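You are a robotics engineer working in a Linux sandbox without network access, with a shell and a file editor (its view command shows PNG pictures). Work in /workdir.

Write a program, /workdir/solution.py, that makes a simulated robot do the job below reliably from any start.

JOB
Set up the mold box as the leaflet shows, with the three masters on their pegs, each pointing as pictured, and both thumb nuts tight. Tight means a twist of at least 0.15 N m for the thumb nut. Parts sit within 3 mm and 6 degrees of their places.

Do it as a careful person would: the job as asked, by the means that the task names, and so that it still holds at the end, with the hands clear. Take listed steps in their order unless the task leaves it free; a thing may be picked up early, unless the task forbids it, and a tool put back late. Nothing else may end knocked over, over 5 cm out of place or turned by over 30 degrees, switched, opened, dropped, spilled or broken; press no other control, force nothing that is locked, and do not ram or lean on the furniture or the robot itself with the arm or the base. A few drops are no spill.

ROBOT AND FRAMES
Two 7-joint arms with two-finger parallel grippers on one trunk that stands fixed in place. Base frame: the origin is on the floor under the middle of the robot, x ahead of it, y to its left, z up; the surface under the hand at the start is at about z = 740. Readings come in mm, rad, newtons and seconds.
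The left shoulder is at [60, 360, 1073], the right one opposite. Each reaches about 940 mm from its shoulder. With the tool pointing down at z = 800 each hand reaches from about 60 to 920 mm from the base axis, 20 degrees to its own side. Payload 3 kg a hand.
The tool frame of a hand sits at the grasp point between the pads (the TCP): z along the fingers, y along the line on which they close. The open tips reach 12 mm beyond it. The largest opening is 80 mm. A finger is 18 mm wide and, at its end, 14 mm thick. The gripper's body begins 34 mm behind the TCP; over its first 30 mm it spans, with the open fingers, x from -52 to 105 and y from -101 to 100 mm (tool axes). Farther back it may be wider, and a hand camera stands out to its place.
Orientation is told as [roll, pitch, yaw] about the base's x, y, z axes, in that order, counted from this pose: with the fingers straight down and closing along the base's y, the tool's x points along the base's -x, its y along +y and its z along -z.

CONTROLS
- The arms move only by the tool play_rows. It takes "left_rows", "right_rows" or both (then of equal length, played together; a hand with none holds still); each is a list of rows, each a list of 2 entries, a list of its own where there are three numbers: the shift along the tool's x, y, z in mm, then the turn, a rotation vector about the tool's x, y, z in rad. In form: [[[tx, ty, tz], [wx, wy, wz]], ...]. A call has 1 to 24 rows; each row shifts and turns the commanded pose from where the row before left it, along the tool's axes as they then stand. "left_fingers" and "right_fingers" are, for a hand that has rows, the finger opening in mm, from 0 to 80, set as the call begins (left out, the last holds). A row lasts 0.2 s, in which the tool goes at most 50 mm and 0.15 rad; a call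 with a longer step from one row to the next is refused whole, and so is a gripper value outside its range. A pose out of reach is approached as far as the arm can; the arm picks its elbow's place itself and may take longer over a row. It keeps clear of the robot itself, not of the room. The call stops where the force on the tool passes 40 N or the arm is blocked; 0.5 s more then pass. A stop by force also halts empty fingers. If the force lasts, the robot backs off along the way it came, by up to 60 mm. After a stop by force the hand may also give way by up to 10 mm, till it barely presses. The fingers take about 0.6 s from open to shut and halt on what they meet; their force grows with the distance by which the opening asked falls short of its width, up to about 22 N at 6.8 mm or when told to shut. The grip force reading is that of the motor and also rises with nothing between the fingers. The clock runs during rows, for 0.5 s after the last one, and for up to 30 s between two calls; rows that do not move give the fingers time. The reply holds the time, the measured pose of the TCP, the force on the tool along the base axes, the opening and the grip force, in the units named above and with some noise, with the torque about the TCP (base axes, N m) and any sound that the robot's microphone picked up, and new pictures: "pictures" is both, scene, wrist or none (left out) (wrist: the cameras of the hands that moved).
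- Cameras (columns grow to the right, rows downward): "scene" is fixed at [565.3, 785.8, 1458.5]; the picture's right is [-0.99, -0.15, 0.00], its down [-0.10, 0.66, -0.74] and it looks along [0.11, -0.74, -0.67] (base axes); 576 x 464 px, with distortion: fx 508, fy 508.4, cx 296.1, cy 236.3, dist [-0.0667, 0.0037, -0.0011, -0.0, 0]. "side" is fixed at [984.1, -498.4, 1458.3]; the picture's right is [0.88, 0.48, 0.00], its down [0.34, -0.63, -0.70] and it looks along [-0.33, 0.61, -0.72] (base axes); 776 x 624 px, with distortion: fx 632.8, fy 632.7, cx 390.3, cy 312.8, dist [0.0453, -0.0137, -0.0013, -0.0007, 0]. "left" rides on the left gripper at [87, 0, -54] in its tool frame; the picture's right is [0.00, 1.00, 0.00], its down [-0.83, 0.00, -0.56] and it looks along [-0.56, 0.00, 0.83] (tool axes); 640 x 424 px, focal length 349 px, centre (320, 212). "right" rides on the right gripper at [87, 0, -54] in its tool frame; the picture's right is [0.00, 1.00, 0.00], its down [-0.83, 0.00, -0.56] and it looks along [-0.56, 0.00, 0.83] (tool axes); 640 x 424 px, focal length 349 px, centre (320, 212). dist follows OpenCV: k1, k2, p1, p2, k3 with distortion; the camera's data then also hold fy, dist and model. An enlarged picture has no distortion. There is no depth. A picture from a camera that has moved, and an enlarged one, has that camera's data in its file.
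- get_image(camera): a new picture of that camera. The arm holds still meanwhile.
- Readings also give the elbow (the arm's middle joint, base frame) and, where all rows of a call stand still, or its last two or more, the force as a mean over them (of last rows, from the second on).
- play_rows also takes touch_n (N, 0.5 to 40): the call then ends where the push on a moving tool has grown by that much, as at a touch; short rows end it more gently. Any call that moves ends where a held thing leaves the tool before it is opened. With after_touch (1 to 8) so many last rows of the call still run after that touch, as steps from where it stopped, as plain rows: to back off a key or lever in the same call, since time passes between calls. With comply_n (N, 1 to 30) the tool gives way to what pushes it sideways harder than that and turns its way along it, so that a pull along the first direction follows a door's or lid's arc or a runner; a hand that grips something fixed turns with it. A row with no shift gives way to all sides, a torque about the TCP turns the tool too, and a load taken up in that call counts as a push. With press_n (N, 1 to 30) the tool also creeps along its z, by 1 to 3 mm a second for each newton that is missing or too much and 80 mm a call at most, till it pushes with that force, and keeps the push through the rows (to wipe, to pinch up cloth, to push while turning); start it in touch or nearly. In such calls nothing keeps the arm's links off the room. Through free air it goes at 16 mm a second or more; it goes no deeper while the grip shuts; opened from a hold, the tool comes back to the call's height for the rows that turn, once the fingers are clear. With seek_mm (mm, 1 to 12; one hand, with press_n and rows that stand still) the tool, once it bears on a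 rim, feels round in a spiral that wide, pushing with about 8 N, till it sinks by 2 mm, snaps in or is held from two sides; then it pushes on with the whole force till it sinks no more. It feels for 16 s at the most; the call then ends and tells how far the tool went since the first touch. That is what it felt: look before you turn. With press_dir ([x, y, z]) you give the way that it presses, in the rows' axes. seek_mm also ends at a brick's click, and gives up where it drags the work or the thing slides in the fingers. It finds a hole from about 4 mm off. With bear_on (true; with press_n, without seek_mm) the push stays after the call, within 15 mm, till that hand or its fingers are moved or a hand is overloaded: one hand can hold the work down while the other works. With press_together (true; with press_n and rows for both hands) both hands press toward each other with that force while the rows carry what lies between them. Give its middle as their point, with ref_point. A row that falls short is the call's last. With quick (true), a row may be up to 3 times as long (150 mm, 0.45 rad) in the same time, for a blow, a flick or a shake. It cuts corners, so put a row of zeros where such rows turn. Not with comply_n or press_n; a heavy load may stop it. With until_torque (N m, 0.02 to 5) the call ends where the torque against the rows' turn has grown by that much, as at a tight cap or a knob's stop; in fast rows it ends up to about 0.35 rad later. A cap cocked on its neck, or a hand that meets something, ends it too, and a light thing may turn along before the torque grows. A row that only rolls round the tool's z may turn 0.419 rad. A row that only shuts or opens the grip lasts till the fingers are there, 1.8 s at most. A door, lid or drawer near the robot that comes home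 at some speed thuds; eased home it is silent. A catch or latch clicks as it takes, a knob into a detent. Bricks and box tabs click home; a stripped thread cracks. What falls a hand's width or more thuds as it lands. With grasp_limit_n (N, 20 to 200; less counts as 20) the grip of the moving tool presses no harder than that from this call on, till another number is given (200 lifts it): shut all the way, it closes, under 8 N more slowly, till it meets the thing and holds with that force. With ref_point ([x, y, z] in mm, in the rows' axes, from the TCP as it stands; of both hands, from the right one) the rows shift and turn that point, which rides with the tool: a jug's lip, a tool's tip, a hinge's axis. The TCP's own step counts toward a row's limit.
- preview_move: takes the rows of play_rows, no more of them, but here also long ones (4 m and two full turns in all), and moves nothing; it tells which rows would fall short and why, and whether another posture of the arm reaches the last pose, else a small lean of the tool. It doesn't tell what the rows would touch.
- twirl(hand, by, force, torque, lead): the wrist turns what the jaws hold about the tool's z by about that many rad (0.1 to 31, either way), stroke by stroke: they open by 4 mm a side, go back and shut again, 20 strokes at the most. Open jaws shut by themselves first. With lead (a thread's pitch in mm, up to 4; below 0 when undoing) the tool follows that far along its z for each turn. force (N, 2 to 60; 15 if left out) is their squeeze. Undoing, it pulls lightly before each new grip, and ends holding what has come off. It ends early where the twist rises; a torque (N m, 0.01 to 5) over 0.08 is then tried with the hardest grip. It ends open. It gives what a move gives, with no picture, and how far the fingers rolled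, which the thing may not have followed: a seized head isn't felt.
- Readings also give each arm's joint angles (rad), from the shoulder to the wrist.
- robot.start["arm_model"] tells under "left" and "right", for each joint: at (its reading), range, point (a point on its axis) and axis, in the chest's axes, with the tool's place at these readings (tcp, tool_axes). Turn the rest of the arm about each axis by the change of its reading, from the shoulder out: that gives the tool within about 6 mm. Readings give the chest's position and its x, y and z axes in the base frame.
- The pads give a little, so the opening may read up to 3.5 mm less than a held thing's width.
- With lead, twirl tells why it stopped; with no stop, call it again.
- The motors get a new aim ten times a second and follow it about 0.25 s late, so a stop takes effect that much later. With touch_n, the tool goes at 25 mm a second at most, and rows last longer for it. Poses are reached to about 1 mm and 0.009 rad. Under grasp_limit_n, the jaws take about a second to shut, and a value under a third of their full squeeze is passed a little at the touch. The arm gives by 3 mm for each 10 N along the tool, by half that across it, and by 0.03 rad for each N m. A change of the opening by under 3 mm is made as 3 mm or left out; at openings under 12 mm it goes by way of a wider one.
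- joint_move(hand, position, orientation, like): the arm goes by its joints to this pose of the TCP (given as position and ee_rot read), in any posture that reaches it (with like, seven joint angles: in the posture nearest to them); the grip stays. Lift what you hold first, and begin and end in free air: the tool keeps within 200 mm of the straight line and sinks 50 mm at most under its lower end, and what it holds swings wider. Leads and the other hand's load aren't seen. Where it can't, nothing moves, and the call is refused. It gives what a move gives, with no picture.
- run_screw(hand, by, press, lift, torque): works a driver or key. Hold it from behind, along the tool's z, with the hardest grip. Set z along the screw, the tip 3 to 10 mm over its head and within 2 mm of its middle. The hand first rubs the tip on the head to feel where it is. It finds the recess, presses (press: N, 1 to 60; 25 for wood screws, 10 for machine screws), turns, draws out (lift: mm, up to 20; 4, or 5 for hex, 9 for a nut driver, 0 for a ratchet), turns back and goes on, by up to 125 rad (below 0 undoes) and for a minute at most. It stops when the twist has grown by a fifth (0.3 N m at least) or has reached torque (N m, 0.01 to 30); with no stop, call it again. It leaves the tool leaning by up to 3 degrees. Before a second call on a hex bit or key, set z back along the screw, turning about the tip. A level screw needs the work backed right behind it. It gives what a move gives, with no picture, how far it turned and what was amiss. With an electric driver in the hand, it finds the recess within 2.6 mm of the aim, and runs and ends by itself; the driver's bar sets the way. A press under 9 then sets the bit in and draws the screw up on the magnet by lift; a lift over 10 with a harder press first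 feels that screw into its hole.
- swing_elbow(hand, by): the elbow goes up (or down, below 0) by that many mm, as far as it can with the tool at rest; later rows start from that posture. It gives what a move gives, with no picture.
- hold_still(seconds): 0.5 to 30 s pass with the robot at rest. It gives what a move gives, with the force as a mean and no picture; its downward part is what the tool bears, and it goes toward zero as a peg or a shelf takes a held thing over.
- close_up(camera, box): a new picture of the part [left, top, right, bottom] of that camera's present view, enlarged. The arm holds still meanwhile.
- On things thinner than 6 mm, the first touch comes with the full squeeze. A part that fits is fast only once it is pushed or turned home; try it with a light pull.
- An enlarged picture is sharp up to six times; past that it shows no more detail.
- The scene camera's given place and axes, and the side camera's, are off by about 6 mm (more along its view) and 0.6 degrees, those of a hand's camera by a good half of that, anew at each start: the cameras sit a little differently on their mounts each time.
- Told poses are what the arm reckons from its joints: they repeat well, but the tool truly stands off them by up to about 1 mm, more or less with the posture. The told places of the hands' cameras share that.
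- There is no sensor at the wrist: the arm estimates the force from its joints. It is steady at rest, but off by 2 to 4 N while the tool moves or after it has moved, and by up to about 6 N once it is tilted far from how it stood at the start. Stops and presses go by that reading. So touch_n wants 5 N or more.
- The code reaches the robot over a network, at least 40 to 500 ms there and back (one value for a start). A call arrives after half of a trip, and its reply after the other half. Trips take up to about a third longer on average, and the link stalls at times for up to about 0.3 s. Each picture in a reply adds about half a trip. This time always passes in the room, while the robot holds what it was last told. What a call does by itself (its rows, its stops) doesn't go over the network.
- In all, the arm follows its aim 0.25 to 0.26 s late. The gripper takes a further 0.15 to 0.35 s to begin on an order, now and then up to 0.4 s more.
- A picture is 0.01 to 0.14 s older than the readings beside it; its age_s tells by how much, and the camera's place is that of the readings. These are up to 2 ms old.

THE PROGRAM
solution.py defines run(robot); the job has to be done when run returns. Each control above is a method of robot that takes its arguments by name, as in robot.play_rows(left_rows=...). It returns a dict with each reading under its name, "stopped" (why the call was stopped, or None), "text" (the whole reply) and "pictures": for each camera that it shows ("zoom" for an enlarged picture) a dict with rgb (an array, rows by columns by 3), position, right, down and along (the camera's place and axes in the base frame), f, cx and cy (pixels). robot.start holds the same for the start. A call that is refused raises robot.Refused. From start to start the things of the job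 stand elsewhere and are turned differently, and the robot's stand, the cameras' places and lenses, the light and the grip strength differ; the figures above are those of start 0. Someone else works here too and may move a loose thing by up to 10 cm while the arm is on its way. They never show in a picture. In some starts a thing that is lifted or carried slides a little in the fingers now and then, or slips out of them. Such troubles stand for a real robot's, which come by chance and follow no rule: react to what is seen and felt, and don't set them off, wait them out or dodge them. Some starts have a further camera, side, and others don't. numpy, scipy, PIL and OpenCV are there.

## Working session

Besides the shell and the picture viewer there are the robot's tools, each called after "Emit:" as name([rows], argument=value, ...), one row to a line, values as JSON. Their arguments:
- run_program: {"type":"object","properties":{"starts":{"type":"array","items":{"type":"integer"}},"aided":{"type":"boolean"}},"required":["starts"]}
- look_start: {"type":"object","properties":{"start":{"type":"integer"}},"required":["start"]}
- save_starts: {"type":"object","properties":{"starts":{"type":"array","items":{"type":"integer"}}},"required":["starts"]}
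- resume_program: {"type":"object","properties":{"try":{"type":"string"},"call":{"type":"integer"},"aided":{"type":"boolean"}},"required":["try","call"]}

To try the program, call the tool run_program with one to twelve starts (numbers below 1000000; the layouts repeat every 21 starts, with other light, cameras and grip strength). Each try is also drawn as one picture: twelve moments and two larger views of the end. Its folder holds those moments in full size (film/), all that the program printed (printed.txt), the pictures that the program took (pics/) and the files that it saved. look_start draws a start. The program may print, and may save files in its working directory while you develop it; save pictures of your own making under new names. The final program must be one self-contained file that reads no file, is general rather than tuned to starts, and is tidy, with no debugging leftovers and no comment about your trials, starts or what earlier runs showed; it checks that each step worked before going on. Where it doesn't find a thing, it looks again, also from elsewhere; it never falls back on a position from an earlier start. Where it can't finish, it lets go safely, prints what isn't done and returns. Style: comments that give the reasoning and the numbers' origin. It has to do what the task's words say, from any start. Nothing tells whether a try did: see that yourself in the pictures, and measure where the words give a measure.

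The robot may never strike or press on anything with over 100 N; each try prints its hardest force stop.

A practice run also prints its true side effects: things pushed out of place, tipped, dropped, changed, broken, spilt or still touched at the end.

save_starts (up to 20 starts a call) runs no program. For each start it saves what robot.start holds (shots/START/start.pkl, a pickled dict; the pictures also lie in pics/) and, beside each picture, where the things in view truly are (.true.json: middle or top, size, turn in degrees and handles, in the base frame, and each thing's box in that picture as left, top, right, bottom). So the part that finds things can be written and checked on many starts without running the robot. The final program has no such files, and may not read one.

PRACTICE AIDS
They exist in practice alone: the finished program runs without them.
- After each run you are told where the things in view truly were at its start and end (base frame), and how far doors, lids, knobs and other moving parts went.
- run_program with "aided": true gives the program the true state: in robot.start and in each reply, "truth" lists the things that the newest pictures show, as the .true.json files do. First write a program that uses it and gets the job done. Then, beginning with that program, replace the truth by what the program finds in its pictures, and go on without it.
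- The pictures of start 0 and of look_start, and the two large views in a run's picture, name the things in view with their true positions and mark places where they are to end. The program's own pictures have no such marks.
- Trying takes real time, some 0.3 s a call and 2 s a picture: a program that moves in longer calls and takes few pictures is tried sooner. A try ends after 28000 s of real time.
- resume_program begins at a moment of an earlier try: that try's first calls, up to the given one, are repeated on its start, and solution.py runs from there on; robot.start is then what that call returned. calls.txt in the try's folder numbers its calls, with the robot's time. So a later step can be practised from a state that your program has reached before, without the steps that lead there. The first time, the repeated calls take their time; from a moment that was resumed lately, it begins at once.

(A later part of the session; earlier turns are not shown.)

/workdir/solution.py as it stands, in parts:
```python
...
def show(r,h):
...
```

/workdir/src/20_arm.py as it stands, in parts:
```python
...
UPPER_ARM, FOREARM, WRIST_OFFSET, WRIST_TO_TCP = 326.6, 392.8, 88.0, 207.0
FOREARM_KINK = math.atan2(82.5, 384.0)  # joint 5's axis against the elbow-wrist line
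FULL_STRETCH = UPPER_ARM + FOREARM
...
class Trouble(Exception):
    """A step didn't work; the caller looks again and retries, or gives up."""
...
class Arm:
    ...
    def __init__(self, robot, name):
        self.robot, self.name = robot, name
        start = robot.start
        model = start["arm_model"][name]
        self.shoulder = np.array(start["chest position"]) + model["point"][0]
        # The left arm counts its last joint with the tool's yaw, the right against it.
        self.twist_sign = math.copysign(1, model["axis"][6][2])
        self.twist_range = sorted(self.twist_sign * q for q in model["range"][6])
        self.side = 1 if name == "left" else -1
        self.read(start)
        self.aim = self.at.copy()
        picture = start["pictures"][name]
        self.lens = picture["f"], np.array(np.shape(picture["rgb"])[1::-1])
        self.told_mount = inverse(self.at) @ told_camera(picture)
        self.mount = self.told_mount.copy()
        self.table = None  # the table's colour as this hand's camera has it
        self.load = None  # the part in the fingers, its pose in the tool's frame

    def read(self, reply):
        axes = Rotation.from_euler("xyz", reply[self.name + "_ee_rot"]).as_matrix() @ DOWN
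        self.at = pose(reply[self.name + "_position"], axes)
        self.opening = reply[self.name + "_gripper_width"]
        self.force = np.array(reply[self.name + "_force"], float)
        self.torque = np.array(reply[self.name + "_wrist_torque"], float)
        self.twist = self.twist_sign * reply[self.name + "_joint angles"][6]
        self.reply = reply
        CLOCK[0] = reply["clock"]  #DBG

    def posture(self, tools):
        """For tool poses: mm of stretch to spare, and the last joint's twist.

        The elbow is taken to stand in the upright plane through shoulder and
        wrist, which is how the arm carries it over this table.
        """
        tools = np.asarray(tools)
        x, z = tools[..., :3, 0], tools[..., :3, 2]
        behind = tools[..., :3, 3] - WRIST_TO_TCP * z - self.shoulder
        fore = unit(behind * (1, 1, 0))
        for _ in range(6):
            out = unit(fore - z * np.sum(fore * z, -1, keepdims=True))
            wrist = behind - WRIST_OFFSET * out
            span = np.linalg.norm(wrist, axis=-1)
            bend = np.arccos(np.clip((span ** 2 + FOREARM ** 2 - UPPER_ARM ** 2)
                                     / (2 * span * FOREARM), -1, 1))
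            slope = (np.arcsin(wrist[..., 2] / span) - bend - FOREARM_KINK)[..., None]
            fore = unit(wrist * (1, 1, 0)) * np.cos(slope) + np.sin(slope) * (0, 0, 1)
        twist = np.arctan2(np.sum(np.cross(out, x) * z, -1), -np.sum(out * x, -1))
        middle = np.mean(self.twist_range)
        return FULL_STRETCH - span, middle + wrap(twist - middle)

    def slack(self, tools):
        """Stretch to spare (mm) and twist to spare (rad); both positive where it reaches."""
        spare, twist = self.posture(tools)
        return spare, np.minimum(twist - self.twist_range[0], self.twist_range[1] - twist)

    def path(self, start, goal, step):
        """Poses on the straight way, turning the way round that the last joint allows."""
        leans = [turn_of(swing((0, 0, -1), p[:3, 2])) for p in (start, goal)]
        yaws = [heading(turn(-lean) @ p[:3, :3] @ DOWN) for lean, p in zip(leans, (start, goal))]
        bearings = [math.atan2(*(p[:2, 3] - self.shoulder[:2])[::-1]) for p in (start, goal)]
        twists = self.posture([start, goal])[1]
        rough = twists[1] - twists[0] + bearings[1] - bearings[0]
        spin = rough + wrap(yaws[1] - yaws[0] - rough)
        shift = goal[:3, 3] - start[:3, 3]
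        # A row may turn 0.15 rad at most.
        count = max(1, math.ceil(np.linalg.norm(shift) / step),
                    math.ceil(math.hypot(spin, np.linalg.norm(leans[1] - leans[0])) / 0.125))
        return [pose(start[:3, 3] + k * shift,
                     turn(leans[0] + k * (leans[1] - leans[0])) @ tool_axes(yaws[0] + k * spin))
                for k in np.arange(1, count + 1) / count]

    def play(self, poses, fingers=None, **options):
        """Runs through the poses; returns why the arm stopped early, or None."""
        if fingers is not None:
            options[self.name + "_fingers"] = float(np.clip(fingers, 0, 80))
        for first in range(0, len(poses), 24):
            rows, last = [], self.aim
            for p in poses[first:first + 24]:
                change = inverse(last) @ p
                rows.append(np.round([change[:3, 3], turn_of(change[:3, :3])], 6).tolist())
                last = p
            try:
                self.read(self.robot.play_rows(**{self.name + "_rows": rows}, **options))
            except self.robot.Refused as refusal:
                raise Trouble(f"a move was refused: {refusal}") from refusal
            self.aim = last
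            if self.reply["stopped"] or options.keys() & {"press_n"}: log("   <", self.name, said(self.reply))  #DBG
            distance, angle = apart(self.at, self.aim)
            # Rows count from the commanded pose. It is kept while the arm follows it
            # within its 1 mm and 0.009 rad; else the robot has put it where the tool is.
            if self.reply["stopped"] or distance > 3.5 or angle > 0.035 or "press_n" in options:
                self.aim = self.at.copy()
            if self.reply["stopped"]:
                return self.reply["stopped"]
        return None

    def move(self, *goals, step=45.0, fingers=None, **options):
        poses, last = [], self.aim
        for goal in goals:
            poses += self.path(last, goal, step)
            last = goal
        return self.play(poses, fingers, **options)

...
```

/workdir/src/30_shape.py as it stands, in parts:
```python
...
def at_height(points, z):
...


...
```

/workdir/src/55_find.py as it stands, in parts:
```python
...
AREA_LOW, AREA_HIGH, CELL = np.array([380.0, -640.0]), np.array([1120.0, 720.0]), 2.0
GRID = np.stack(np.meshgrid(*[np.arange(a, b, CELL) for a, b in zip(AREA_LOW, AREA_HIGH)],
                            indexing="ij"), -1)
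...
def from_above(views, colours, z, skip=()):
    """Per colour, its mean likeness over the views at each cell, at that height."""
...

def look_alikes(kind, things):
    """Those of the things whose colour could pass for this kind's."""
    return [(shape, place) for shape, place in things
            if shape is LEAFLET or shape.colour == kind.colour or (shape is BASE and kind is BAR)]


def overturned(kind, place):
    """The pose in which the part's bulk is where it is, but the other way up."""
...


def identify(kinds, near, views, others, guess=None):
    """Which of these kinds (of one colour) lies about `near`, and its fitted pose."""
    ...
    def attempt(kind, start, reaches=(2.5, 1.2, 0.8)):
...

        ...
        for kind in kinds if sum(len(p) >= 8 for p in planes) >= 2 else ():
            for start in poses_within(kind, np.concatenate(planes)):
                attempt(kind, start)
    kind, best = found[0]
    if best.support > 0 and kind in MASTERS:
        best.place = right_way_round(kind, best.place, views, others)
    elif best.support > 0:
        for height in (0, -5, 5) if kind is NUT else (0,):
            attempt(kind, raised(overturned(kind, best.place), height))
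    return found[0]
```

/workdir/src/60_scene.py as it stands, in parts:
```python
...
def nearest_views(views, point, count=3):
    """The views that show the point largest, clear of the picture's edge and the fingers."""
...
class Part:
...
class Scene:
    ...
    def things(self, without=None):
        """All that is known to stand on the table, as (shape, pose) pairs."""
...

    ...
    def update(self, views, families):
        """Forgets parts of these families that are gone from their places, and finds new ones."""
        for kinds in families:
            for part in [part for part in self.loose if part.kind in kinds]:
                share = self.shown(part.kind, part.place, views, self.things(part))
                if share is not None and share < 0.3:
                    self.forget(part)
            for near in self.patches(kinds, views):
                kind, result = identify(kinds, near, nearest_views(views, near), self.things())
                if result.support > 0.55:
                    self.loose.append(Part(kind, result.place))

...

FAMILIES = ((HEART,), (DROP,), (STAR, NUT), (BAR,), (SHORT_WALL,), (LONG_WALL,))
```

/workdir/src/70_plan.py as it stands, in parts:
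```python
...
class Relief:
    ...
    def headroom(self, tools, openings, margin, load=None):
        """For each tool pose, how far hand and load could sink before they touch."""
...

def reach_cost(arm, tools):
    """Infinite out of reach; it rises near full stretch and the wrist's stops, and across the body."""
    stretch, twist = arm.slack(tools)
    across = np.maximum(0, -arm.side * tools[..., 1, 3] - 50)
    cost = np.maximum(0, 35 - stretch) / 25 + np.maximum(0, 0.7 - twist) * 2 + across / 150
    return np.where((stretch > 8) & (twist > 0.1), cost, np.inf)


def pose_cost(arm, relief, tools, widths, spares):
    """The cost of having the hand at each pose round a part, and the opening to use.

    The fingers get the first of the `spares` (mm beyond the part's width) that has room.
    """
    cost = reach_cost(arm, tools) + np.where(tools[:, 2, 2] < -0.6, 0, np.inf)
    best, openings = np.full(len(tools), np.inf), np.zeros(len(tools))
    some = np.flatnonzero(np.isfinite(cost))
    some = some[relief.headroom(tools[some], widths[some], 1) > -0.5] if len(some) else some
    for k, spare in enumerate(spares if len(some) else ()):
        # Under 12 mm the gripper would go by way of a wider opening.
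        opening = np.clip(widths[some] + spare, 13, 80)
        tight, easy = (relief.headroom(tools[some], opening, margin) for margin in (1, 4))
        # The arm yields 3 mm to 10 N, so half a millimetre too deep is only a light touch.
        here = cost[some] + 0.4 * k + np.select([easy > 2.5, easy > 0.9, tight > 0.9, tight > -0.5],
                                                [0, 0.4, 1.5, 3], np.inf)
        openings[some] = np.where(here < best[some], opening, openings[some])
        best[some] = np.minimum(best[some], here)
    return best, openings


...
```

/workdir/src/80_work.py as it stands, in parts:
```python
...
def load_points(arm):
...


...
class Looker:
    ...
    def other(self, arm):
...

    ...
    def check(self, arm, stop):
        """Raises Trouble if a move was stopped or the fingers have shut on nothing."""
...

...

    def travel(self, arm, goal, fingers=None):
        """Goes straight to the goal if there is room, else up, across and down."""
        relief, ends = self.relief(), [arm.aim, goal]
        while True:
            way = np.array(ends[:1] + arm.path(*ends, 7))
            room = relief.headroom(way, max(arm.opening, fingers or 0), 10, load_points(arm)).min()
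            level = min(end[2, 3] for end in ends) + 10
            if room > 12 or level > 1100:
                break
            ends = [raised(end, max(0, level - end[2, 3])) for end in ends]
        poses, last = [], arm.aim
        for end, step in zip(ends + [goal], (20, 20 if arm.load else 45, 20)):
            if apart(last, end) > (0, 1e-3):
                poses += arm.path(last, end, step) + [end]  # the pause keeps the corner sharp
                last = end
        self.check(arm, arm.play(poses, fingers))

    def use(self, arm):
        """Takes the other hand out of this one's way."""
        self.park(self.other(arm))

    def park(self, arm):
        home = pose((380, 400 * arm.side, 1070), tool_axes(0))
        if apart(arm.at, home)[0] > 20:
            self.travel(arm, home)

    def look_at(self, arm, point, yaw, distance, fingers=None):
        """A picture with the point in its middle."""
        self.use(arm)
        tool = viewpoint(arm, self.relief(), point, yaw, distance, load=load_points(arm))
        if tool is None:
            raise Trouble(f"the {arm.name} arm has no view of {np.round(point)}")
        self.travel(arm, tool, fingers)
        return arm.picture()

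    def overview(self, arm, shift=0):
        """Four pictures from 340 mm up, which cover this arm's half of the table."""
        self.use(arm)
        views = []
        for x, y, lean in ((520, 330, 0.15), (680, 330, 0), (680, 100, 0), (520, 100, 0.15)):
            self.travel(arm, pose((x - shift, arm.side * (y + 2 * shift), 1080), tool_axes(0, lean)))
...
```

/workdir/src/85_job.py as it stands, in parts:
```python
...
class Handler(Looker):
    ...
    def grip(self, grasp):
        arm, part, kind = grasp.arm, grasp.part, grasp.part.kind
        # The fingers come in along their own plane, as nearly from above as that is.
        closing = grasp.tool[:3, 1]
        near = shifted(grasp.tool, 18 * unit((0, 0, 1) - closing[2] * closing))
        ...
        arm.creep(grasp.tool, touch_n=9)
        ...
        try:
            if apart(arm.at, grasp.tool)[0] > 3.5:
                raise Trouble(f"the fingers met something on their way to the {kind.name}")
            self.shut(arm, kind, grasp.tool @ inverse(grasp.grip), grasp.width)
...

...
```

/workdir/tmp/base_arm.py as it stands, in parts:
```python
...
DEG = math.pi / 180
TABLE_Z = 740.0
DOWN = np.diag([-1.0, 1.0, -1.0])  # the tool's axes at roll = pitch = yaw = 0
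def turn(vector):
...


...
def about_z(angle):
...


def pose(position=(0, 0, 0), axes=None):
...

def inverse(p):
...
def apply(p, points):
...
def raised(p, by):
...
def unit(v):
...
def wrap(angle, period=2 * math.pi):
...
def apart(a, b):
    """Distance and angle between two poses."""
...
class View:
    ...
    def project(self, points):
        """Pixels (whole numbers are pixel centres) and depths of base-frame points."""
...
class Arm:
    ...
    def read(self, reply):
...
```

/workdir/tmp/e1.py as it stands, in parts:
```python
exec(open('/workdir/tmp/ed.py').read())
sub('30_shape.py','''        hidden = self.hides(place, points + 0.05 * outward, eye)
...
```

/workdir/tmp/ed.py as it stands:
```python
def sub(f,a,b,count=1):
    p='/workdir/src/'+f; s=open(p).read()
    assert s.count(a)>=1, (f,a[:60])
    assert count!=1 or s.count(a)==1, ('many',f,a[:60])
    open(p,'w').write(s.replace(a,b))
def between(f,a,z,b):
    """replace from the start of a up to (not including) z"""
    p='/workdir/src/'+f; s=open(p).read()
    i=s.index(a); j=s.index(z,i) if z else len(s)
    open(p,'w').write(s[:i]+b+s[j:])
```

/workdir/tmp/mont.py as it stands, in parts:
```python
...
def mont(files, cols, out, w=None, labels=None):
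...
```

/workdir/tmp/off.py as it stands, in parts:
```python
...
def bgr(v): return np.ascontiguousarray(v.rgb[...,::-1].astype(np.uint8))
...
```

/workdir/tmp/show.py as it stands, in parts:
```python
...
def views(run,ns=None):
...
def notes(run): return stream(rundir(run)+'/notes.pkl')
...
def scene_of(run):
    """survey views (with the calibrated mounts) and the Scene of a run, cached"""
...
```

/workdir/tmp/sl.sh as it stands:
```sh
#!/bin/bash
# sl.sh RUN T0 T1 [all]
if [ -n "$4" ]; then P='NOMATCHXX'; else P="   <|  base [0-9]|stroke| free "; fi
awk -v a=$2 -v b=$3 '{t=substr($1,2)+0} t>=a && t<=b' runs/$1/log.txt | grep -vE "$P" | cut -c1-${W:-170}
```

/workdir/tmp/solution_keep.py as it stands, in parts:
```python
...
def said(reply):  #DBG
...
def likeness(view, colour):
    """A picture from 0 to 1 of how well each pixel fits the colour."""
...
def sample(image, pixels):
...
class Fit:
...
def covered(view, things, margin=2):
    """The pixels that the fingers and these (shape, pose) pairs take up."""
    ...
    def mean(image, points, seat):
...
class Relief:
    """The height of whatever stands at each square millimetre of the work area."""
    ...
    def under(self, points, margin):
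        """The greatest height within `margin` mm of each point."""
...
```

```bash
cd /workdir && W=230 tmp/sl.sh 010_start14 371 420 all | cut -c1-230;  W=150 tmp/sl.sh 010_start14 545 700 all | grep -v "   <"; grep -h "  down\|sought" runs/010*/log.txt | awk '{print $2,$3,$4}' | head -0
```

```text
[371]   hover (-0.1 -0.5 -0.2 | -0.4 -0.0 0.3)
[376]    < left stopped in row 17 (left hand): the force on the tool changed by as much as was asked; the commanded pose now lies on the row's line, as far along as the tool got
[376]   down 8 24.1 [-0.4  0.1 -0.9]
[378]    < left stopped in row 7 (left hand): the force on the tool changed by as much as was asked; the commanded pose now lies on the row's line, as far along as the tool got
[378]   down 14 20.2 [ 0.2  1.8 -0.4]
[380]    < left stopped in row 6 (left hand): the force on the tool changed by as much as was asked; the commanded pose now lies on the row's line, as far along as the tool got
[380]   down 14 17.4 [-0.5  3.4  0.8]
[382]    < left stopped in row 6 (left hand): the force on the tool changed by as much as was asked; the commanded pose now lies on the row's line, as far along as the tool got
[382]   down 14 16.0 [-1.2  4.5  1.8]
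[384]    < left stopped in row 5 (left hand): the force on the tool changed by as much as was asked; the commanded pose now lies on the row's line, as far along as the tool got
[384]   down 14 15.3 [-0.7  2.9  0.8]
[395]    < left the left tool went since the first touch: [-0.7, 2.8, -1.8] | stopped in row 3 (left hand): it sank and bears again, or is held from two sides; the commanded pose is now the measured one
[395]   sought 13.1 [0.9 1.  0.2]
[398] TROUBLE the long wall doesn't go in 
[398]   load 53 1.00 0.29/52 (-3.6 0.0 1.0 | -0.0 4.7 -0.1) w 4.3 true-est [1.1, -0.0, 1.7] dyaw 179 tilt 5
[398]   base 53 0.98/325 (-1.6 0.6 -0.3 | 0.1 0.0 0.6) true-est [1.0, -0.4, -0.3] dyaw -0 tilt 0
[400]   load 54 0.99 0.29/52 (-0.1 -0.0 -0.1 | -0.0 0.1 0.1) w 4.3 true-est [0.6, -0.3, 1.1] dyaw -180 tilt 1
[400]   base 54 0.99/360 (-0.0 0.1 0.3 | -0.0 -0.0 0.0) true-est [0.9, -0.4, -0.6] dyaw -0 tilt 0
[402]   hover (-0.1 -0.3 -0.4 | 0.4 0.0 0.1)
[406]    < left stopped in row 16 (left hand): the force on the tool changed by as much as was asked; the commanded pose now lies on the row's line, as far along as the tool got
[406]   down 8 25.2 [0.8 0.5 0.1]
[408]    < left stopped in row 5 (left hand): the force on the tool changed by as much as was asked; the commanded pose now lies on the row's line, as far along as the tool got
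[408]   down 14 24.5 [-0.3 -0.1  0.9]
[417]    < left the left tool went since the first touch: [-0.2, 0.6, -26.4] | stopped in row 3 (left hand): it sank and bears again, or is held from two sides; the commanded pose is now the measured one
[417]   sought -2.1 [ 1.5  1.9 -0.7]
[417]   in (4.2 0.1 -3.6 | 0.5 -4.9 0.2) [ 1.5  1.9 -0.7]
[551]   locate thumb nut [74, 75] 0.92 0.81/128 (543.3 -59.2 740.4 | 0.0 -0.0 19.9) true-est [0.7, -0.8, -0.4] dyaw 147 tilt 0
[558]   at grasp (-0.0 -0.2 -0.2 | 0.0 -0.1 0.1)
[560]   load 76 1.00 0.82/42 (0.1 0.8 -0.1 | 0.2 -0.1 1.2) w 23.1 true-est [0.6, -1.0, -0.7] dyaw 148 tilt 0
[571]   load 77 0.98 0.86/42 (-0.0 -0.1 0.0 | -0.2 -0.0 0.1) w 23.1 true-est [1.2, -0.5, -0.3] dyaw 148 tilt 0
[571]   base 77 0.99/441 (0.5 0.3 -0.2 | 0.1 -0.0 -0.0) true-est [0.2, -0.5, -0.0] dyaw -0 tilt 0
[573]   load 78 1.00 0.86/42 (-0.0 0.1 -0.0 | 0.4 0.1 0.1) w 23.1 true-est [1.7, -0.4, -0.1] dyaw 148 tilt 1
[573]   base 78 0.99/406 (-0.1 -0.4 0.0 | -0.0 0.0 -0.0) true-est [0.5, -0.7, -0.1] dyaw -0 tilt 0
[575]   hover (-0.1 -0.4 1.0 | -0.3 0.1 0.2)
[577]   down 8 5.1 [ 0.6  1.  -1.3]
[579]   down 14 0.0 [-0.3  1.9 -1.7]
[579]   in (0.1 0.1 6.7 | -0.3 -0.0 0.2) [-0.3  1.9 -1.7]
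[590]   base 79 0.95/460 (1.0 -0.7 0.4 | 0.1 -0.2 -0.0) true-est [1.3, 0.3, -0.4] dyaw -0 tilt 0
[603]   stroke 1.3 (528.3 386.7 823.2  22.4 [ 0.5 -0.2 -0.5] 0.01 idle -0.22
[607]   TIGHT [22.4, 22.4, 22.4, 22.4] [0.32, 0.32, 0.41]
[612]   base 80 0.98/482 (-0.8 0.6 -0.6 | 0.0 0.2 0.4) true-est [0.7, -0.5, 0.1] dyaw -1 tilt 0
[612]   confirm thumb nut 80 0.91 0.78/64 (-0.0 -1.6 3.7 | -0.8 0.1 0.7) true-est [1.0, -0.4, 6.0] dyaw -122 tilt 0
[612] TROUBLE the thumb nut is not in its seat 
[615]   base 81 0.99/446 (-0.2 0.1 0.3 | -0.0 0.0 -0.0) true-est [0.6, -0.7, -0.2] dyaw -0 tilt 0
[627]   stroke 4.2 (530.7 387.1 822.0  24.1 [ 2.2  3.5 -1. ] -0.09 idle 0.06
[640]   stroke 8.1 (530.7 386.8 822.4  22.4 [ 2.7  3.8 -1.4] 0.09 idle -0.03
[650]   stroke 8.5 (530.3 386.9 822.3  24.1 [0.4 1.3 0.3] 0.08 idle -0.18
[662]   free [24.1, 24.1, 24.1, 24.1, 24.1, 24.1, 24.1, 24.1, 24.1, 24.1] [0.11, 0.15, 0.09, 0.03, 0.04, 0.15, 0.19, 0.18, 0.12]
[673]   stroke 12.7 (530.0 386.4 821.9  22.4 [ 1.3  0.1 -3.1] -0.08 idle 0.09
[686]   stroke 16.6 (530.4 386.7 822.3  23.8 [ 3.4  3.2 -1.1] -0.06 idle 0.03
[698]   stroke 20.6 (529.8 386.4 822.5  22.4 [ 1.   0.9 -2.1] -0.14 idle -0.08
```

```bash
cd /workdir && grep -h TIGHT runs/010*/log.txt | cut -c1-170; W=150 tmp/sl.sh 010_start17 88 330 | grep -v "at grasp" | cut -c1-150; W=150 tmp/sl.sh 010_start3 600 650
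```

```text
[1142]   TIGHT [22.8, 22.8, 22.9, 23.7, 24.2] [0.29, 0.13, 0.23, 0.21]
[997]   TIGHT [22.7, 22.7, 22.7, 22.7, 22.7, 23.5, 24.1] [0.12, 0.14, 0.24, 0.3, 0.23, 0.06]
[1418]   TIGHT [22.7, 22.7, 23.2, 24.1] [0.38, 0.19, 0.12]
[607]   TIGHT [22.4, 22.4, 22.4, 22.4] [0.32, 0.32, 0.41]
[758]   TIGHT [24.1, 24.1, 23.8, 23.4, 22.8, 22.4, 22.4, 22.4] [0.18, 0.31, 0.17, -0.13, 0.31, 0.27, 0.34]
[1031]   TIGHT [22.4, 22.4, 22.4, 22.4] [0.43, 0.63, 0.6]
[900]   TIGHT [22.6, 22.6, 23.5, 24.0] [0.44, 0.3, 0.17]
[1054]   TIGHT [22.6, 22.6, 22.6, 22.8] [0.29, 0.39, 0.33]
[602]   TIGHT [22.6, 22.6, 22.6, 22.6, 22.6, 22.6, 22.6, 23.4, 23.9] [0.14, 0.11, 0.19, 0.23, 0.24, 0.41, 0.16, 0.14]
[865]   TIGHT [22.6, 22.6, 22.6, 23.4, 23.9] [0.22, 0.27, 0.33, 0.09]
[628]   TIGHT [22.6, 22.6, 22.9, 23.7] [0.2, 0.29, 0.28]
[795]   TIGHT [22.6, 22.6, 22.9, 23.7] [0.29, 0.27, 0.16]
[748]   TIGHT [23.2, 23.5, 24.0, 24.2] [0.16, 0.3, 0.26]
[943]   TIGHT [23.5, 23.8, 24.2, 24.2, 23.8, 23.0, 22.8, 22.8, 23.5, 24.0] [0.17, 0.29, -0.04, -0.21, -0.13, 0.19, 0.21, 0.22, 0.17]
[89]   base again (-3.6 -0.4 0.0 | -0.0 -0.0 0.9)
[89] STEP star (0.0 0.0 0.0 | 0.0 0.0 0.0)
[89]  grasp star right cost 0.8 grip (2.7 0.3 19.2 | -15.1 -4.9 -143.3) open 46
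[99]   locate star [18, 19] 0.89 0.83/142 (624.8 -202.9 748.2 | 0.0 0.0 175.8) true-est [2.3, 2.3, -0.2] dyaw 144 tilt 0
[111] TROUBLE the fingers missed the star 
[122]  grasp star left cost 2.2 grip (-1.8 -0.4 19.4 | -1.9 -5.8 -36.0) open 46
[134]   locate star [23, 24] 1.00 0.86/121 (632.4 -157.6 747.9 | -0.0 -0.0 -46.8) true-est [0.6, -0.3, 0.1] dyaw -0 tilt 0
[140]   load 25 0.70 0.76/35 (-0.1 0.2 -0.1 | -0.4 -0.3 0.4) w 25.9 true-est [-0.2, -0.5, 0.2] dyaw -1 tilt 0
[148] TROUBLE the star slipped out of the fingers 
[159]  grasp star right cost 10.0 grip (-4.6 -5.1 -3.7 | 46.7 -143.6 12.5) open 46
[173]   locate star [29, 30] 0.87 0.87/127 (866.8 -96.3 756.0 | -174.0 -45.9 0.0) true-est [2.5, -0.5, 0.0] dyaw 0 tilt 180
[180]   load 31 0.79 0.84/74 (2.0 1.2 -0.1 | 0.1 0.2 0.1) w 25.7 true-est [2.2, -0.1, 0.6] dyaw 1 tilt 180
[183]  aside star cost inf (560.0 90.0 740.0 | 0.0 0.0 0.0)
[183]  hand over star cost -0.8 (5.3 2.1 20.3 | -7.5 23.2 35.5) [-0.07  1.    0.03] [ 0.02 -0.99 -0.12]
[189]   load 32 0.76 0.80/72 (0.4 0.3 -0.3 | -0.3 -0.5 1.3) w 25.2 true-est [1.2, 1.6, 2.6] dyaw -1 tilt 61
[197]   offered 33 0.88 (-0.3 -0.8 -0.5 | 0.1 0.3 -0.1)
[202]   taken 25.9 26.23074636708394 (0.3 0.2 -0.2 | -0.2 0.1 -0.0) [-4.1  1.6  1.9]
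[213]   load 34 0.90 0.78/73 (0.1 0.3 0.4 | 0.6 0.1 0.1) w 25.9 true-est [0.7, -0.2, 1.6] dyaw 1 tilt 61
[225]   socket 35 0.84 (1.8 -0.7 -2.3 | 0.9 -0.2 1.0) [0.95 0.44 0.31 0.34 0.44]
[233]   load 36 0.97 0.75/73 (0.2 0.0 -0.3 | 0.2 -0.7 0.1) w 25.9 true-est [0.8, 0.1, 1.1] dyaw -0 tilt 0
[234]   load 37 0.96 0.75/73 (0.1 -0.0 -0.0 | -0.1 -0.4 -0.1) w 25.9 true-est [0.9, -0.1, 2.0] dyaw -0 tilt 0
[236]   hover (1.2 0.9 -0.4 | -0.0 0.1 -0.1)
[238]   down 8 10.0 [-1.3  0.3  1.7]
[255]   sought 5.8 [-3.1  1.6  9.7]
[256]   down 14 6.1 [-1.6 -0.6  1.7]
[258] TROUBLE the star doesn't go in 
[266]   socket 38 0.13 (0.5 -0.7 -3.5 | 8.0 -2.0 -0.1) [0.05 0.05 0.03 0.02 0.06]
[277]   socket 39 0.13 (0.5 0.4 0.6 | 1.7 -2.5 -1.1) [0.06 0.05 0.04 0.03 0.04]
[281] TROUBLE the star's socket can't be made out 
[281]  put back star
[300]  grasp star left cost 0.0 grip (0.0 1.4 19.5 | 0.0 0.0 180.0) open 46
[308]   locate star [43, 44] 0.97 0.85/124 (716.8 93.3 756.7 | -0.4 0.4 168.3) true-est [-0.5, 0.1, -0.7] dyaw -0 tilt 0
[315]   load 45 0.71 0.76/40 (0.8 -0.1 -0.2 | -0.1 0.4 -0.1) w 25.9 true-est [0.3, 0.2, -0.4] dyaw -0 tilt 0
[326]   socket 46 0.89 (-2.8 0.4 -4.9 | -0.3 -1.0 0.1) [0.96 0.43 0.3  0.32 0.43]
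[602]   TIGHT [22.6, 22.6, 22.6, 22.6, 22.6, 22.6, 22.6, 23.4, 23.9] [0.14, 0.11, 0.19, 0.23, 0.24, 0.41, 0.16, 0.14]
[606]   confirm thumb nut 78 0.71 0.75/64 (-0.0 0.3 0.4 | -0.9 -0.2 -0.0) true-est [0.8, -2.4, 0.2] dyaw 135 tilt 0
[606] STEP thumb nut (-75.0 0.0 49.5 | 0.0 0.0 180.0)
[606]  grasp thumb nut right cost 4.2 grip (0.0 0.0 18.0 | 0.0 0.0 -15.0) open 45
[614]   locate thumb nut [79, 80] 0.95 0.79/128 (856.4 -216.3 740.5 | -0.0 -0.0 109.6) true-est [-0.4, -1.7, -0.5] dyaw 48 tilt 0
[618]   at grasp (0.7 0.6 0.7 | -0.1 0.3 -0.0)
[624] TROUBLE the fingers missed the thumb nut 
[634]  grasp thumb nut right cost 11.6 grip (1.3 -4.8 16.4 | 23.5 30.6 -72.4) open 45
[642]   locate thumb nut [84, 85] 0.91 0.67/104 (910.2 -193.6 740.2 | -0.0 0.0 -93.1) true-est [1.8, -2.4, -0.2] dyaw -103 tilt 0
[646]   at grasp (0.1 1.2 -0.1 | 0.0 -0.0 -0.0)
[648]   load 86 0.96 0.84/37 (0.1 1.0 -0.7 | -6.4 -0.3 0.5) w 22.4 true-est [2.1, -1.5, 0.6] dyaw -113 tilt 1
[650]  aside thumb nut cost 1.3 (540.0 -90.0 740.0 | 0.0 0.0 0.0)
```

```bash
cd /workdir && cat > tmp/t37.py <<'E'
import sys; sys.argv=['x']; __name__='x'
exec(open('/workdir/tmp/show.py').read())
ims=[];L=[]
for run in ('010_start0','010_start1','010_start3','010_start4','010_start7','010_start14','010_start17','008_start13'):
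    n=[d['number'] for d in notes(run) if d['tag']=='confirm' and d['kind']=='clamp bar'][-1]
    v=views(run,[n])[n]; ims.append(cv2.resize(np.clip(bgr(v)*1.3,0,255).astype(np.uint8),(480,318))); L.append(run)
mont(ims,3,'/workdir/tmp/m1.png',None,L)
E
python tmp/t37.py
```

```text
(no output)
```

View /workdir/tmp/m1.png

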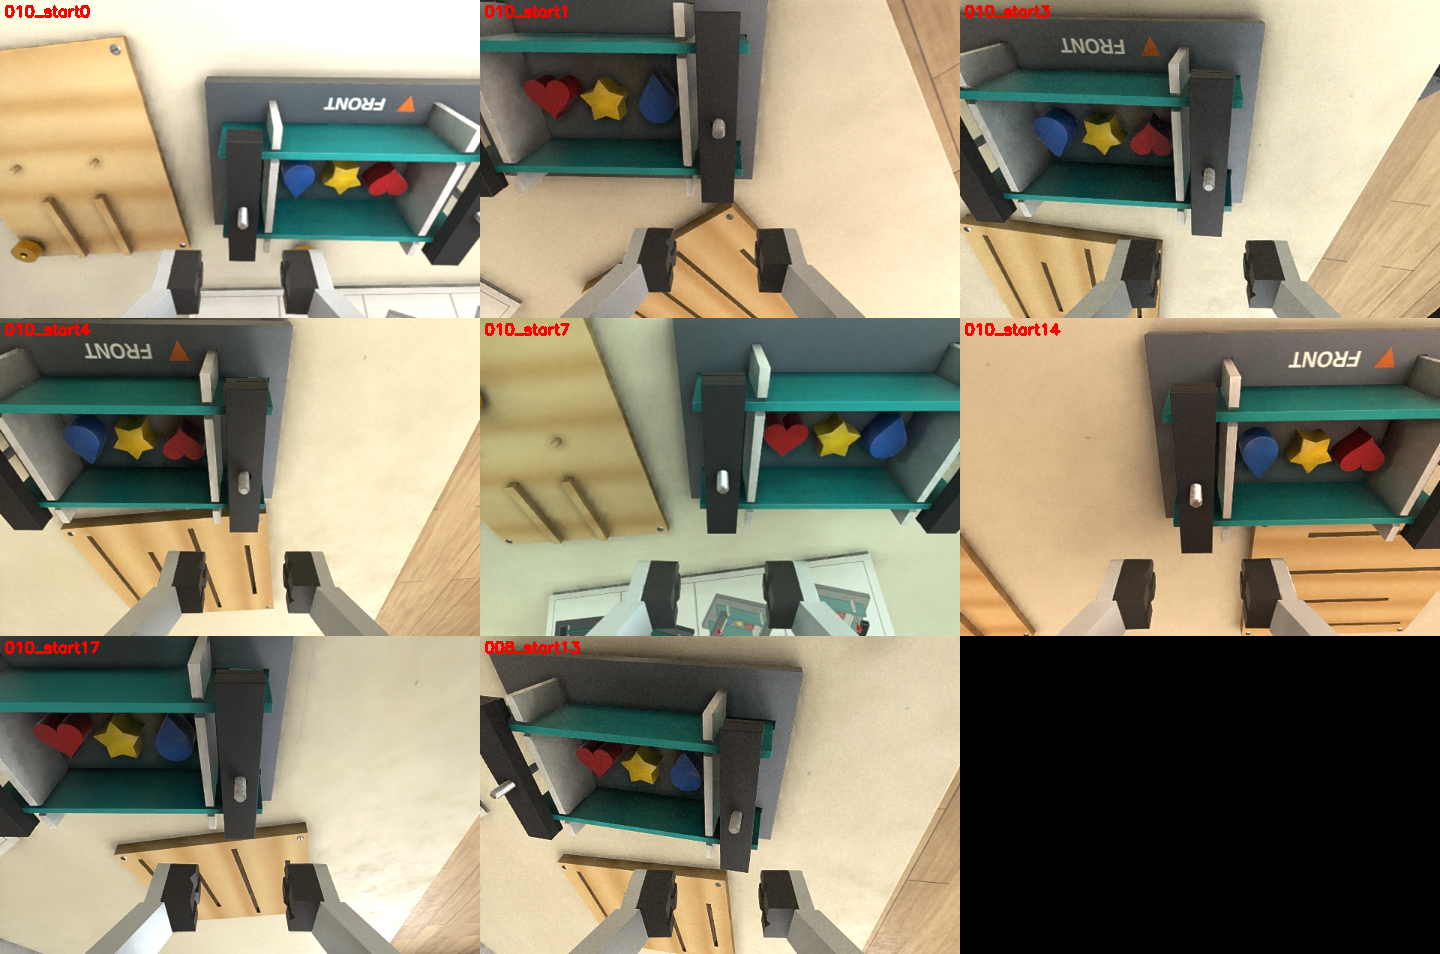

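```bash
cd /workdir && cat > tmp/t38.py <<'E'
import sys; sys.argv=['x']; __name__='x'
exec(open('/workdir/tmp/show.py').read())
for run in ('010_start0','010_start1','010_start3','010_start4','010_start7','010_start14','010_start17','008_start13','008_start2','008_start5'):
    N=notes(run); d=[d for d in N if d['tag']=='confirm' and d['kind']=='clamp bar'][-1]; n=d['number']
    v=views(run,[n])[n]; base=[e for e in N if e['tag']=='base' and e['number']==n][0]['place']
    seated=[(k,base@h@s) for k,s in PAIRS[:2] for h in (np.eye(4),HALF_TURN)]
    bars=[(BAR,d['place']),(BAR,base@HALF_TURN@inverse(base)@d['place'])]
    masters=[(STAR,base@pose((x,0,0))) for x in (-34,0,34)]
    likeness(v,'black'); hsv=v.cache['hsv']
    mb=cv2.erode(covered(v,bars[:1],0).astype(np.uint8),np.ones((7,7)))>0; mb&=~covered(v,[],4)
    ma=(cv2.erode(covered(v,[(BASE,base)],0).astype(np.uint8),np.ones((7,7)))>0)&~covered(v,seated+bars,4)&~covered(v,masters,12)
    f=lambda m:' '.join('%s %s'%(c,np.percentile(hsv[m][:,i],[15,50,85]).round(0 if i==0 else 2)) for i,c in enumerate('hsv'))
    print(run[4:],'bar',f(mb),'| base',f(ma))
E
python tmp/t38.py
```

```text
start0 bar h [217. 227. 246.] s [0.07 0.11 0.14] v [0.21 0.26 0.29] | base h [211. 217. 222.] s [0.09 0.22 0.27] v [0.48 0.55 0.61]
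start1 bar h [222. 230. 240.] s [0.1  0.13 0.16] v [0.23 0.26 0.3 ] | base h [214. 222. 226.] s [0.14 0.21 0.23] v [0.25 0.35 0.58]
start3 bar h [215. 221. 232.] s [0.11 0.14 0.17] v [0.24 0.27 0.41] | base h [202. 215. 223.] s [0.07 0.17 0.22] v [0.27 0.32 0.58]
start4 bar h [219. 223. 231.] s [0.09 0.13 0.15] v [0.24 0.28 0.34] | base h [201. 216. 222.] s [0.09 0.17 0.24] v [0.26 0.31 0.59]
start7 bar h [216. 218. 220.] s [0.18 0.21 0.23] v [0.27 0.29 0.31] | base h [215. 218. 220.] s [0.26 0.29 0.32] v [0.49 0.59 0.64]
start14 bar h [224. 233. 250.] s [0.09 0.15 0.18] v [0.23 0.27 0.31] | base h [220. 223. 226.] s [0.21 0.26 0.27] v [0.54 0.64 0.77]
start17 bar h [215. 219. 233.] s [0.13 0.17 0.18] v [0.25 0.28 0.33] | base h [202. 207. 221.] s [0.25 0.27 0.31] v [0.25 0.3  0.65]
start13 bar h [215. 227. 240.] s [0.08 0.12 0.16] v [0.23 0.27 0.35] | base h [202. 217. 227.] s [0.09 0.17 0.24] v [0.25 0.33 0.6 ]
start2 bar h [222. 225. 233.] s [0.09 0.12 0.15] v [0.26 0.32 0.41] | base h [205. 218. 224.] s [0.13 0.18 0.21] v [0.25 0.37 0.52]
start5 bar h [226. 231. 241.] s [0.07 0.11 0.14] v [0.24 0.28 0.41] | base h [214. 219. 229.] s [0.12 0.14 0.19] v [0.27 0.33 0.49]
```

```bash
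cd /workdir && cat > tmp/e2.py <<'E'
exec(open('/workdir/tmp/ed.py').read())
# ---- arm
sub('20_arm.py','''        self.aim = self.at.copy()
        picture = start''','''        self.aim = self.at.copy()
        # The start's posture, with the elbow and the wrist's bend brought into one upright plane.
        self.rest = (self.joints * (0, 1, 0, 1, 0, 1, 0)).tolist()
        self.shunned = []  # poses that it has failed to get to
        picture = start''')
sub('20_arm.py','''        self.twist = self.twist_sign * reply[self.name + "_joint angles"][6]
''','''        self.joints = np.array(reply[self.name + "_joint angles"], float)
        self.twist = self.twist_sign * self.joints[6]
''')
between('20_arm.py','    def posture(self, tools):','    def path(self','''    def posture(self, tools):
        """For tool poses: mm of stretch to spare, the last joint's twist, and the wrist's bend.

        The elbow is taken to stand in the upright plane through shoulder and wrist, which
        is how the arm carries it over this table. The bend is below 0 where the hand points
        above the forearm's line: joint 6 allows only 0.58 rad of that before the wrist turns over.
        """
        tools = np.asarray(tools)
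        x, z = tools[..., :3, 0], tools[..., :3, 2]
        behind = tools[..., :3, 3] - WRIST_TO_TCP * z - self.shoulder
        fore = unit(behind * (1, 1, 0))
        for _ in range(6):
            across = unit(np.cross((0, 0, 1), fore))
            below = np.cross(across, fore)
            down, aside = np.sum(z * below, -1), np.abs(np.sum(z * across, -1))
            # With hand and forearm nearly in line, the wrist's offset keeps to the upper side.
            out = fore - np.maximum(0, 0.35 - down - aside)[..., None] * below
            out = unit(out - z * np.sum(out * z, -1, keepdims=True))
            wrist = behind - WRIST_OFFSET * out
            span = np.linalg.norm(wrist, axis=-1)
            elbow = np.arccos(np.clip((span ** 2 + FOREARM ** 2 - UPPER_ARM ** 2)
                                      / (2 * span * FOREARM), -1, 1))
            slope = (np.arcsin(wrist[..., 2] / span) - elbow - FOREARM_KINK)[..., None]
            fore = unit(wrist * (1, 1, 0)) * np.cos(slope) + np.sin(slope) * (0, 0, 1)
        twist = np.arctan2(np.sum(np.cross(out, x) * z, -1), -np.sum(out * x, -1))
        middle = np.mean(self.twist_range)
        return FULL_STRETCH - span, middle + wrap(twist - middle), down + 0.4 * aside

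    @property
    def drift(self):
        """How far (rad) the elbow has swung out of that plane, or the wrist beyond a quarter turn.

        The arm has a joint to spare, which wanders with every straight move."""
        return max(abs(self.joints[2]), abs(self.joints[4]) - 1.1)

''')
between('20_arm.py','''            try:
                self.read(self.robot.play_rows''','    def move(self','''            self.command(self.robot.play_rows, **{self.name + "_rows": rows}, **options)
            self.aim = last
            if self.reply["stopped"] or options.keys() & {"press_n"}: log("   <", self.name, said(self.reply))  #DBG
            distance, angle = apart(self.at, self.aim)
            # Rows count from the commanded pose. It is kept while the arm follows it
            # within its 1 mm and 0.009 rad; else the robot has put it where the tool is.
            if self.reply["stopped"] or distance > 3.5 or angle > 0.035 or "press_n" in options:
                self.aim = self.at.copy()
            if self.reply["stopped"]:
                return self.reply["stopped"]
            if (distance > 6 or angle > 0.07) and "press_n" not in options:
                log("   SHORT", self.name, fmt(self.at, last), self.joints, said(self.reply))  #DBG
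                self.shunned.append(poses[-1])
                return "it fell short"
        return None

    def command(self, control, **arguments):
        try:
            self.read(control(**arguments))
        except self.robot.Refused as refusal:
            raise Trouble(f"a move was refused: {refusal}") from refusal

    def unwind(self, position):
        """Goes by the joints to hang upright at this position, in the posture of rest."""
        log("   unwind", self.name, self.joints)  #DBG
        self.command(self.robot.joint_move, hand=self.name, position=position, orientation=[0, 0, 0], like=self.rest)
        self.aim = self.at.copy()

''')
# ---- planning
between('70_plan.py','def reach_cost(arm, tools):','def pose_cost','''def reach_cost(arm, tools):
    """Infinite out of reach. It rises near full stretch and the wrist's stops, across the
    body, and round the poses at which this arm has failed before."""
    stretch, twist, bend = arm.posture(tools)
    twist = np.minimum(twist - arm.twist_range[0], arm.twist_range[1] - twist)
    across = np.maximum(0, -arm.side * tools[..., 1, 3] - 50)
    cost = (np.maximum(0, 35 - stretch) / 25 + np.maximum(0, 0.7 - twist) * 2
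            + np.maximum(0, 0.05 - bend) * 6 + across / 150)
    for failed in arm.shunned:
        alike = np.sum(tools[..., :3, :3] * failed[:3, :3], (-2, -1)) > 1 + 2 * math.cos(20 * DEG)
        cost = cost + 3 * (alike & (np.linalg.norm(tools[..., :2, 3] - failed[:2, 3], axis=-1) < 35))
    return np.where((stretch > 8) & (twist > 0.1) & (bend > -0.25), cost, np.inf)


''')
# ---- moving
between('80_work.py','    def travel(self, arm, goal','    def look_at','''    def travel(self, arm, goal, fingers=None):
        """Takes the hand to the goal; an arm whose posture has drifted first sets that right."""
        if arm.drift > 1.1:
            self.park(arm)
        self.check(arm, arm.play(self.route(arm, goal, fingers), fingers))
        log("   at", arm.name, arm.joints)  #DBG

    def route(self, arm, goal, fingers=None):
        """Poses straight to the goal if there is room, else up, across and down."""
        relief, ends = self.relief(), [arm.aim, goal]
        while True:
            way = np.array(ends[:1] + arm.path(*ends, 7))
            room = relief.headroom(way, max(arm.opening, fingers or 0), 10, load_points(arm)).min()
            level = min(end[2, 3] for end in ends) + 10
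            if room > 12 or level > 1100:
                break
            ends = [raised(end, max(0, level - end[2, 3])) for end in ends]
        poses, last = [], arm.aim
        for end, step in zip(ends + [goal], (20, 20 if arm.load else 45, 20)):
            if apart(last, end) > (0, 1e-3):
                poses += arm.path(last, end, step) + [end]  # the pause keeps the corner sharp
                last = end
        return poses

    def use(self, arm):
        """Takes the other hand out of this one's way."""
        self.park(self.other(arm))

    def park(self, arm):
        """Takes the hand up and aside, where it has the room to get back its posture of rest."""
        position = [380, 400 * arm.side, 1070]
        home = pose(position, DOWN)
        stuck = apart(arm.at, home)[0] > 20 and arm.play(self.route(arm, home))
        if stuck:  # a move by the joints may sink 50 mm
            arm.move(raised(arm.aim, max(0, 980 - arm.aim[2, 3])))
        if stuck or arm.drift > 0.3:
            arm.unwind(position)
        self.check(arm, None)

''')
sub('85_job.py','''                raise Trouble(f"the fingers met something on their way to the {kind.name}")''','''                arm.shunned.append(grasp.tool)
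                raise Trouble(f"the fingers met something on their way to the {kind.name}")''')
E
python tmp/e2.py; grep -n "slack" src/*.py
```

```text
(no output)
```

```bash
cd /workdir && cat > tmp/e3.py <<'E'
exec(open('/workdir/tmp/ed.py').read())
sub('55_find.py','''def look_alikes(kind, things):
    """Those of the things whose colour could pass for this kind's."""
    return [(shape, place) for shape, place in things
            if shape is LEAFLET or shape.colour == kind.colour or (shape is BASE and kind is BAR)]
''','''def nut_merit(result, views):
    """A nut's score, with how well its dark bore lies where the fit has it. Its outline is much the
    same either way up, but on the boss's side the bore's mouth stands 5 mm farther out."""
    place, shares = result.place, []
    for view in views:
        face = 14 * (place[:3, 2] @ (view.camera[:3, 3] - place[:3, 3]) > 0)
        bore, ring = (sample(view.rgb, view.project(apply(place, at_height(points, face)))[0][None])[0].max(1)
                      for points in (np.r_[arc(1), arc(2), arc(2.6)], arc(5.5)))
        shares.append(np.mean(bore < 0.6 * np.median(ring)) - np.mean(ring < 0.6 * np.median(ring)))
    return result.score + 0.25 * np.mean(shares)


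def look_alikes(kind, things):
    """Those of the things whose colour could pass for this kind's."""
    return [(shape, place) for shape, place in things if shape is LEAFLET or shape.colour == kind.colour]
''')
sub('55_find.py','''            attempt(kind, raised(overturned(kind, best.place), height))
    return found[0]
''','''            attempt(kind, raised(overturned(kind, best.place), height))
    if found[0][0] is NUT:
        return max((item for item in found if item[0] is NUT), key=lambda item: nut_merit(item[1], views))
    return found[0]
''')
between('60_scene.py','''            for near in self.patches(kinds, views):''','FAMILIES =','''            # A part lies on the table or a board, or else on top of something taller.
            for heights in (np.full(GRID.shape[:2], TABLE_Z + 14), Relief(self.things()).under(GRID, 8) + 10):
                for near in self.patches(kinds, views, heights):
                    kind, result = identify(kinds, near, nearest_views(views, near), self.things())
                    log("  patch", kind.name, near.round(), "%.2f %.2f" % (result.support, result.detail), fmt(result.place) if result.support else "")  #DBG
                    if result.support > 0.55:
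                        self.loose.append(Part(kind, result.place))

    def patches(self, kinds, views, heights):
        """Middles of the patches of the kinds' colour, at these heights, that no known thing accounts for."""
        skip, found = look_alikes(kinds[0], self.things()), []
        chart = from_above(views, [kinds[0].colour], heights, skip)[0]
        chart[GRID[..., 0] < self.table_edge + 4] = 0
        chart[apply(inverse(self.leaflet), at_height(GRID.reshape(-1, 2), 0))[:, 1].reshape(chart.shape) > 120] = 0
        mask = cv2.morphologyEx((chart > 0.4).astype(np.uint8), cv2.MORPH_OPEN, np.ones((3, 3)))
        count, labels = cv2.connectedComponents(mask)
        # In mm^2, a patch is from a sixth to four times the part's face.
        face = np.prod(np.sort(np.ptp(kinds[0].corners, axis=0))[1:])
        for cells in (labels == k for k in range(1, count)):
            if 0.15 * face < cells.sum() * CELL ** 2 < 4 * face:
                found.append(np.r_[GRID[cells].mean(0), heights[cells].mean() - 2])
        return found


''')
E
python tmp/e3.py; cat > tmp/t39.py <<'E'
import sys; sys.argv=['x']; __name__='x'
exec(open('/workdir/tmp/show.py').read())
log=lambda *a: print(*a)
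V,sc=scene_of('010_start0'); N=notes('010_start0')
sc.base=[d for d in N if d['tag']=='base' and d['number']==41][0]['place']
sc.seated=[(SHORT_WALL,HALF_TURN@PAIRS[0][1])]
for ns in ((42,43,44),range(45,53),range(53,61)):
    sc.loose=[Part(LONG_WALL,sc.rack@pose((x,0,5),about_z(math.pi/2))) for x in RACK_SLOTS[1::2]]
    t=time.time(); sc.update([V[n] for n in ns],[(SHORT_WALL,)]); print(ns,[(p.kind.name,fmt(p.place)) for p in sc.loose[2:]],time.time()-t)
vs=[V[n] for n in (42,43,44)]; sc.loose=sc.loose[:2]
H=Relief(sc.things()).under(GRID,8)+10
ims=[cv2.cvtColor((255*from_above(vs,['white'],h,look_alikes(SHORT_WALL,sc.things()))[0][60:260,360:600]).astype(np.uint8),cv2.COLOR_GRAY2BGR) for h in (754,H)]
mont([bgr(v) for v in vs]+[cv2.cvtColor((255*likeness(v,'white')).astype(np.uint8),cv2.COLOR_GRAY2BGR) for v in vs[:1]]+[cv2.resize(i,(640,424)) for i in ims],2,'/workdir/tmp/m1.png',None,list('abcdef'))
E
export OMP_NUM_THREADS=1 OPENBLAS_NUM_THREADS=1; python tmp/t39.py
```

```text
(42, 43, 44) [] 0.24068140983581543
  patch short wall [684. 353. 752.] 0.85 0.53 (674.9 343.1 750.3 | 3.0 -4.3 89.6)
range(45, 53) [('short wall', '(674.9 343.1 750.3 | 3.0 -4.3 89.6)')] 1.5201430320739746
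range(53, 61) [] 0.5548088550567627
```

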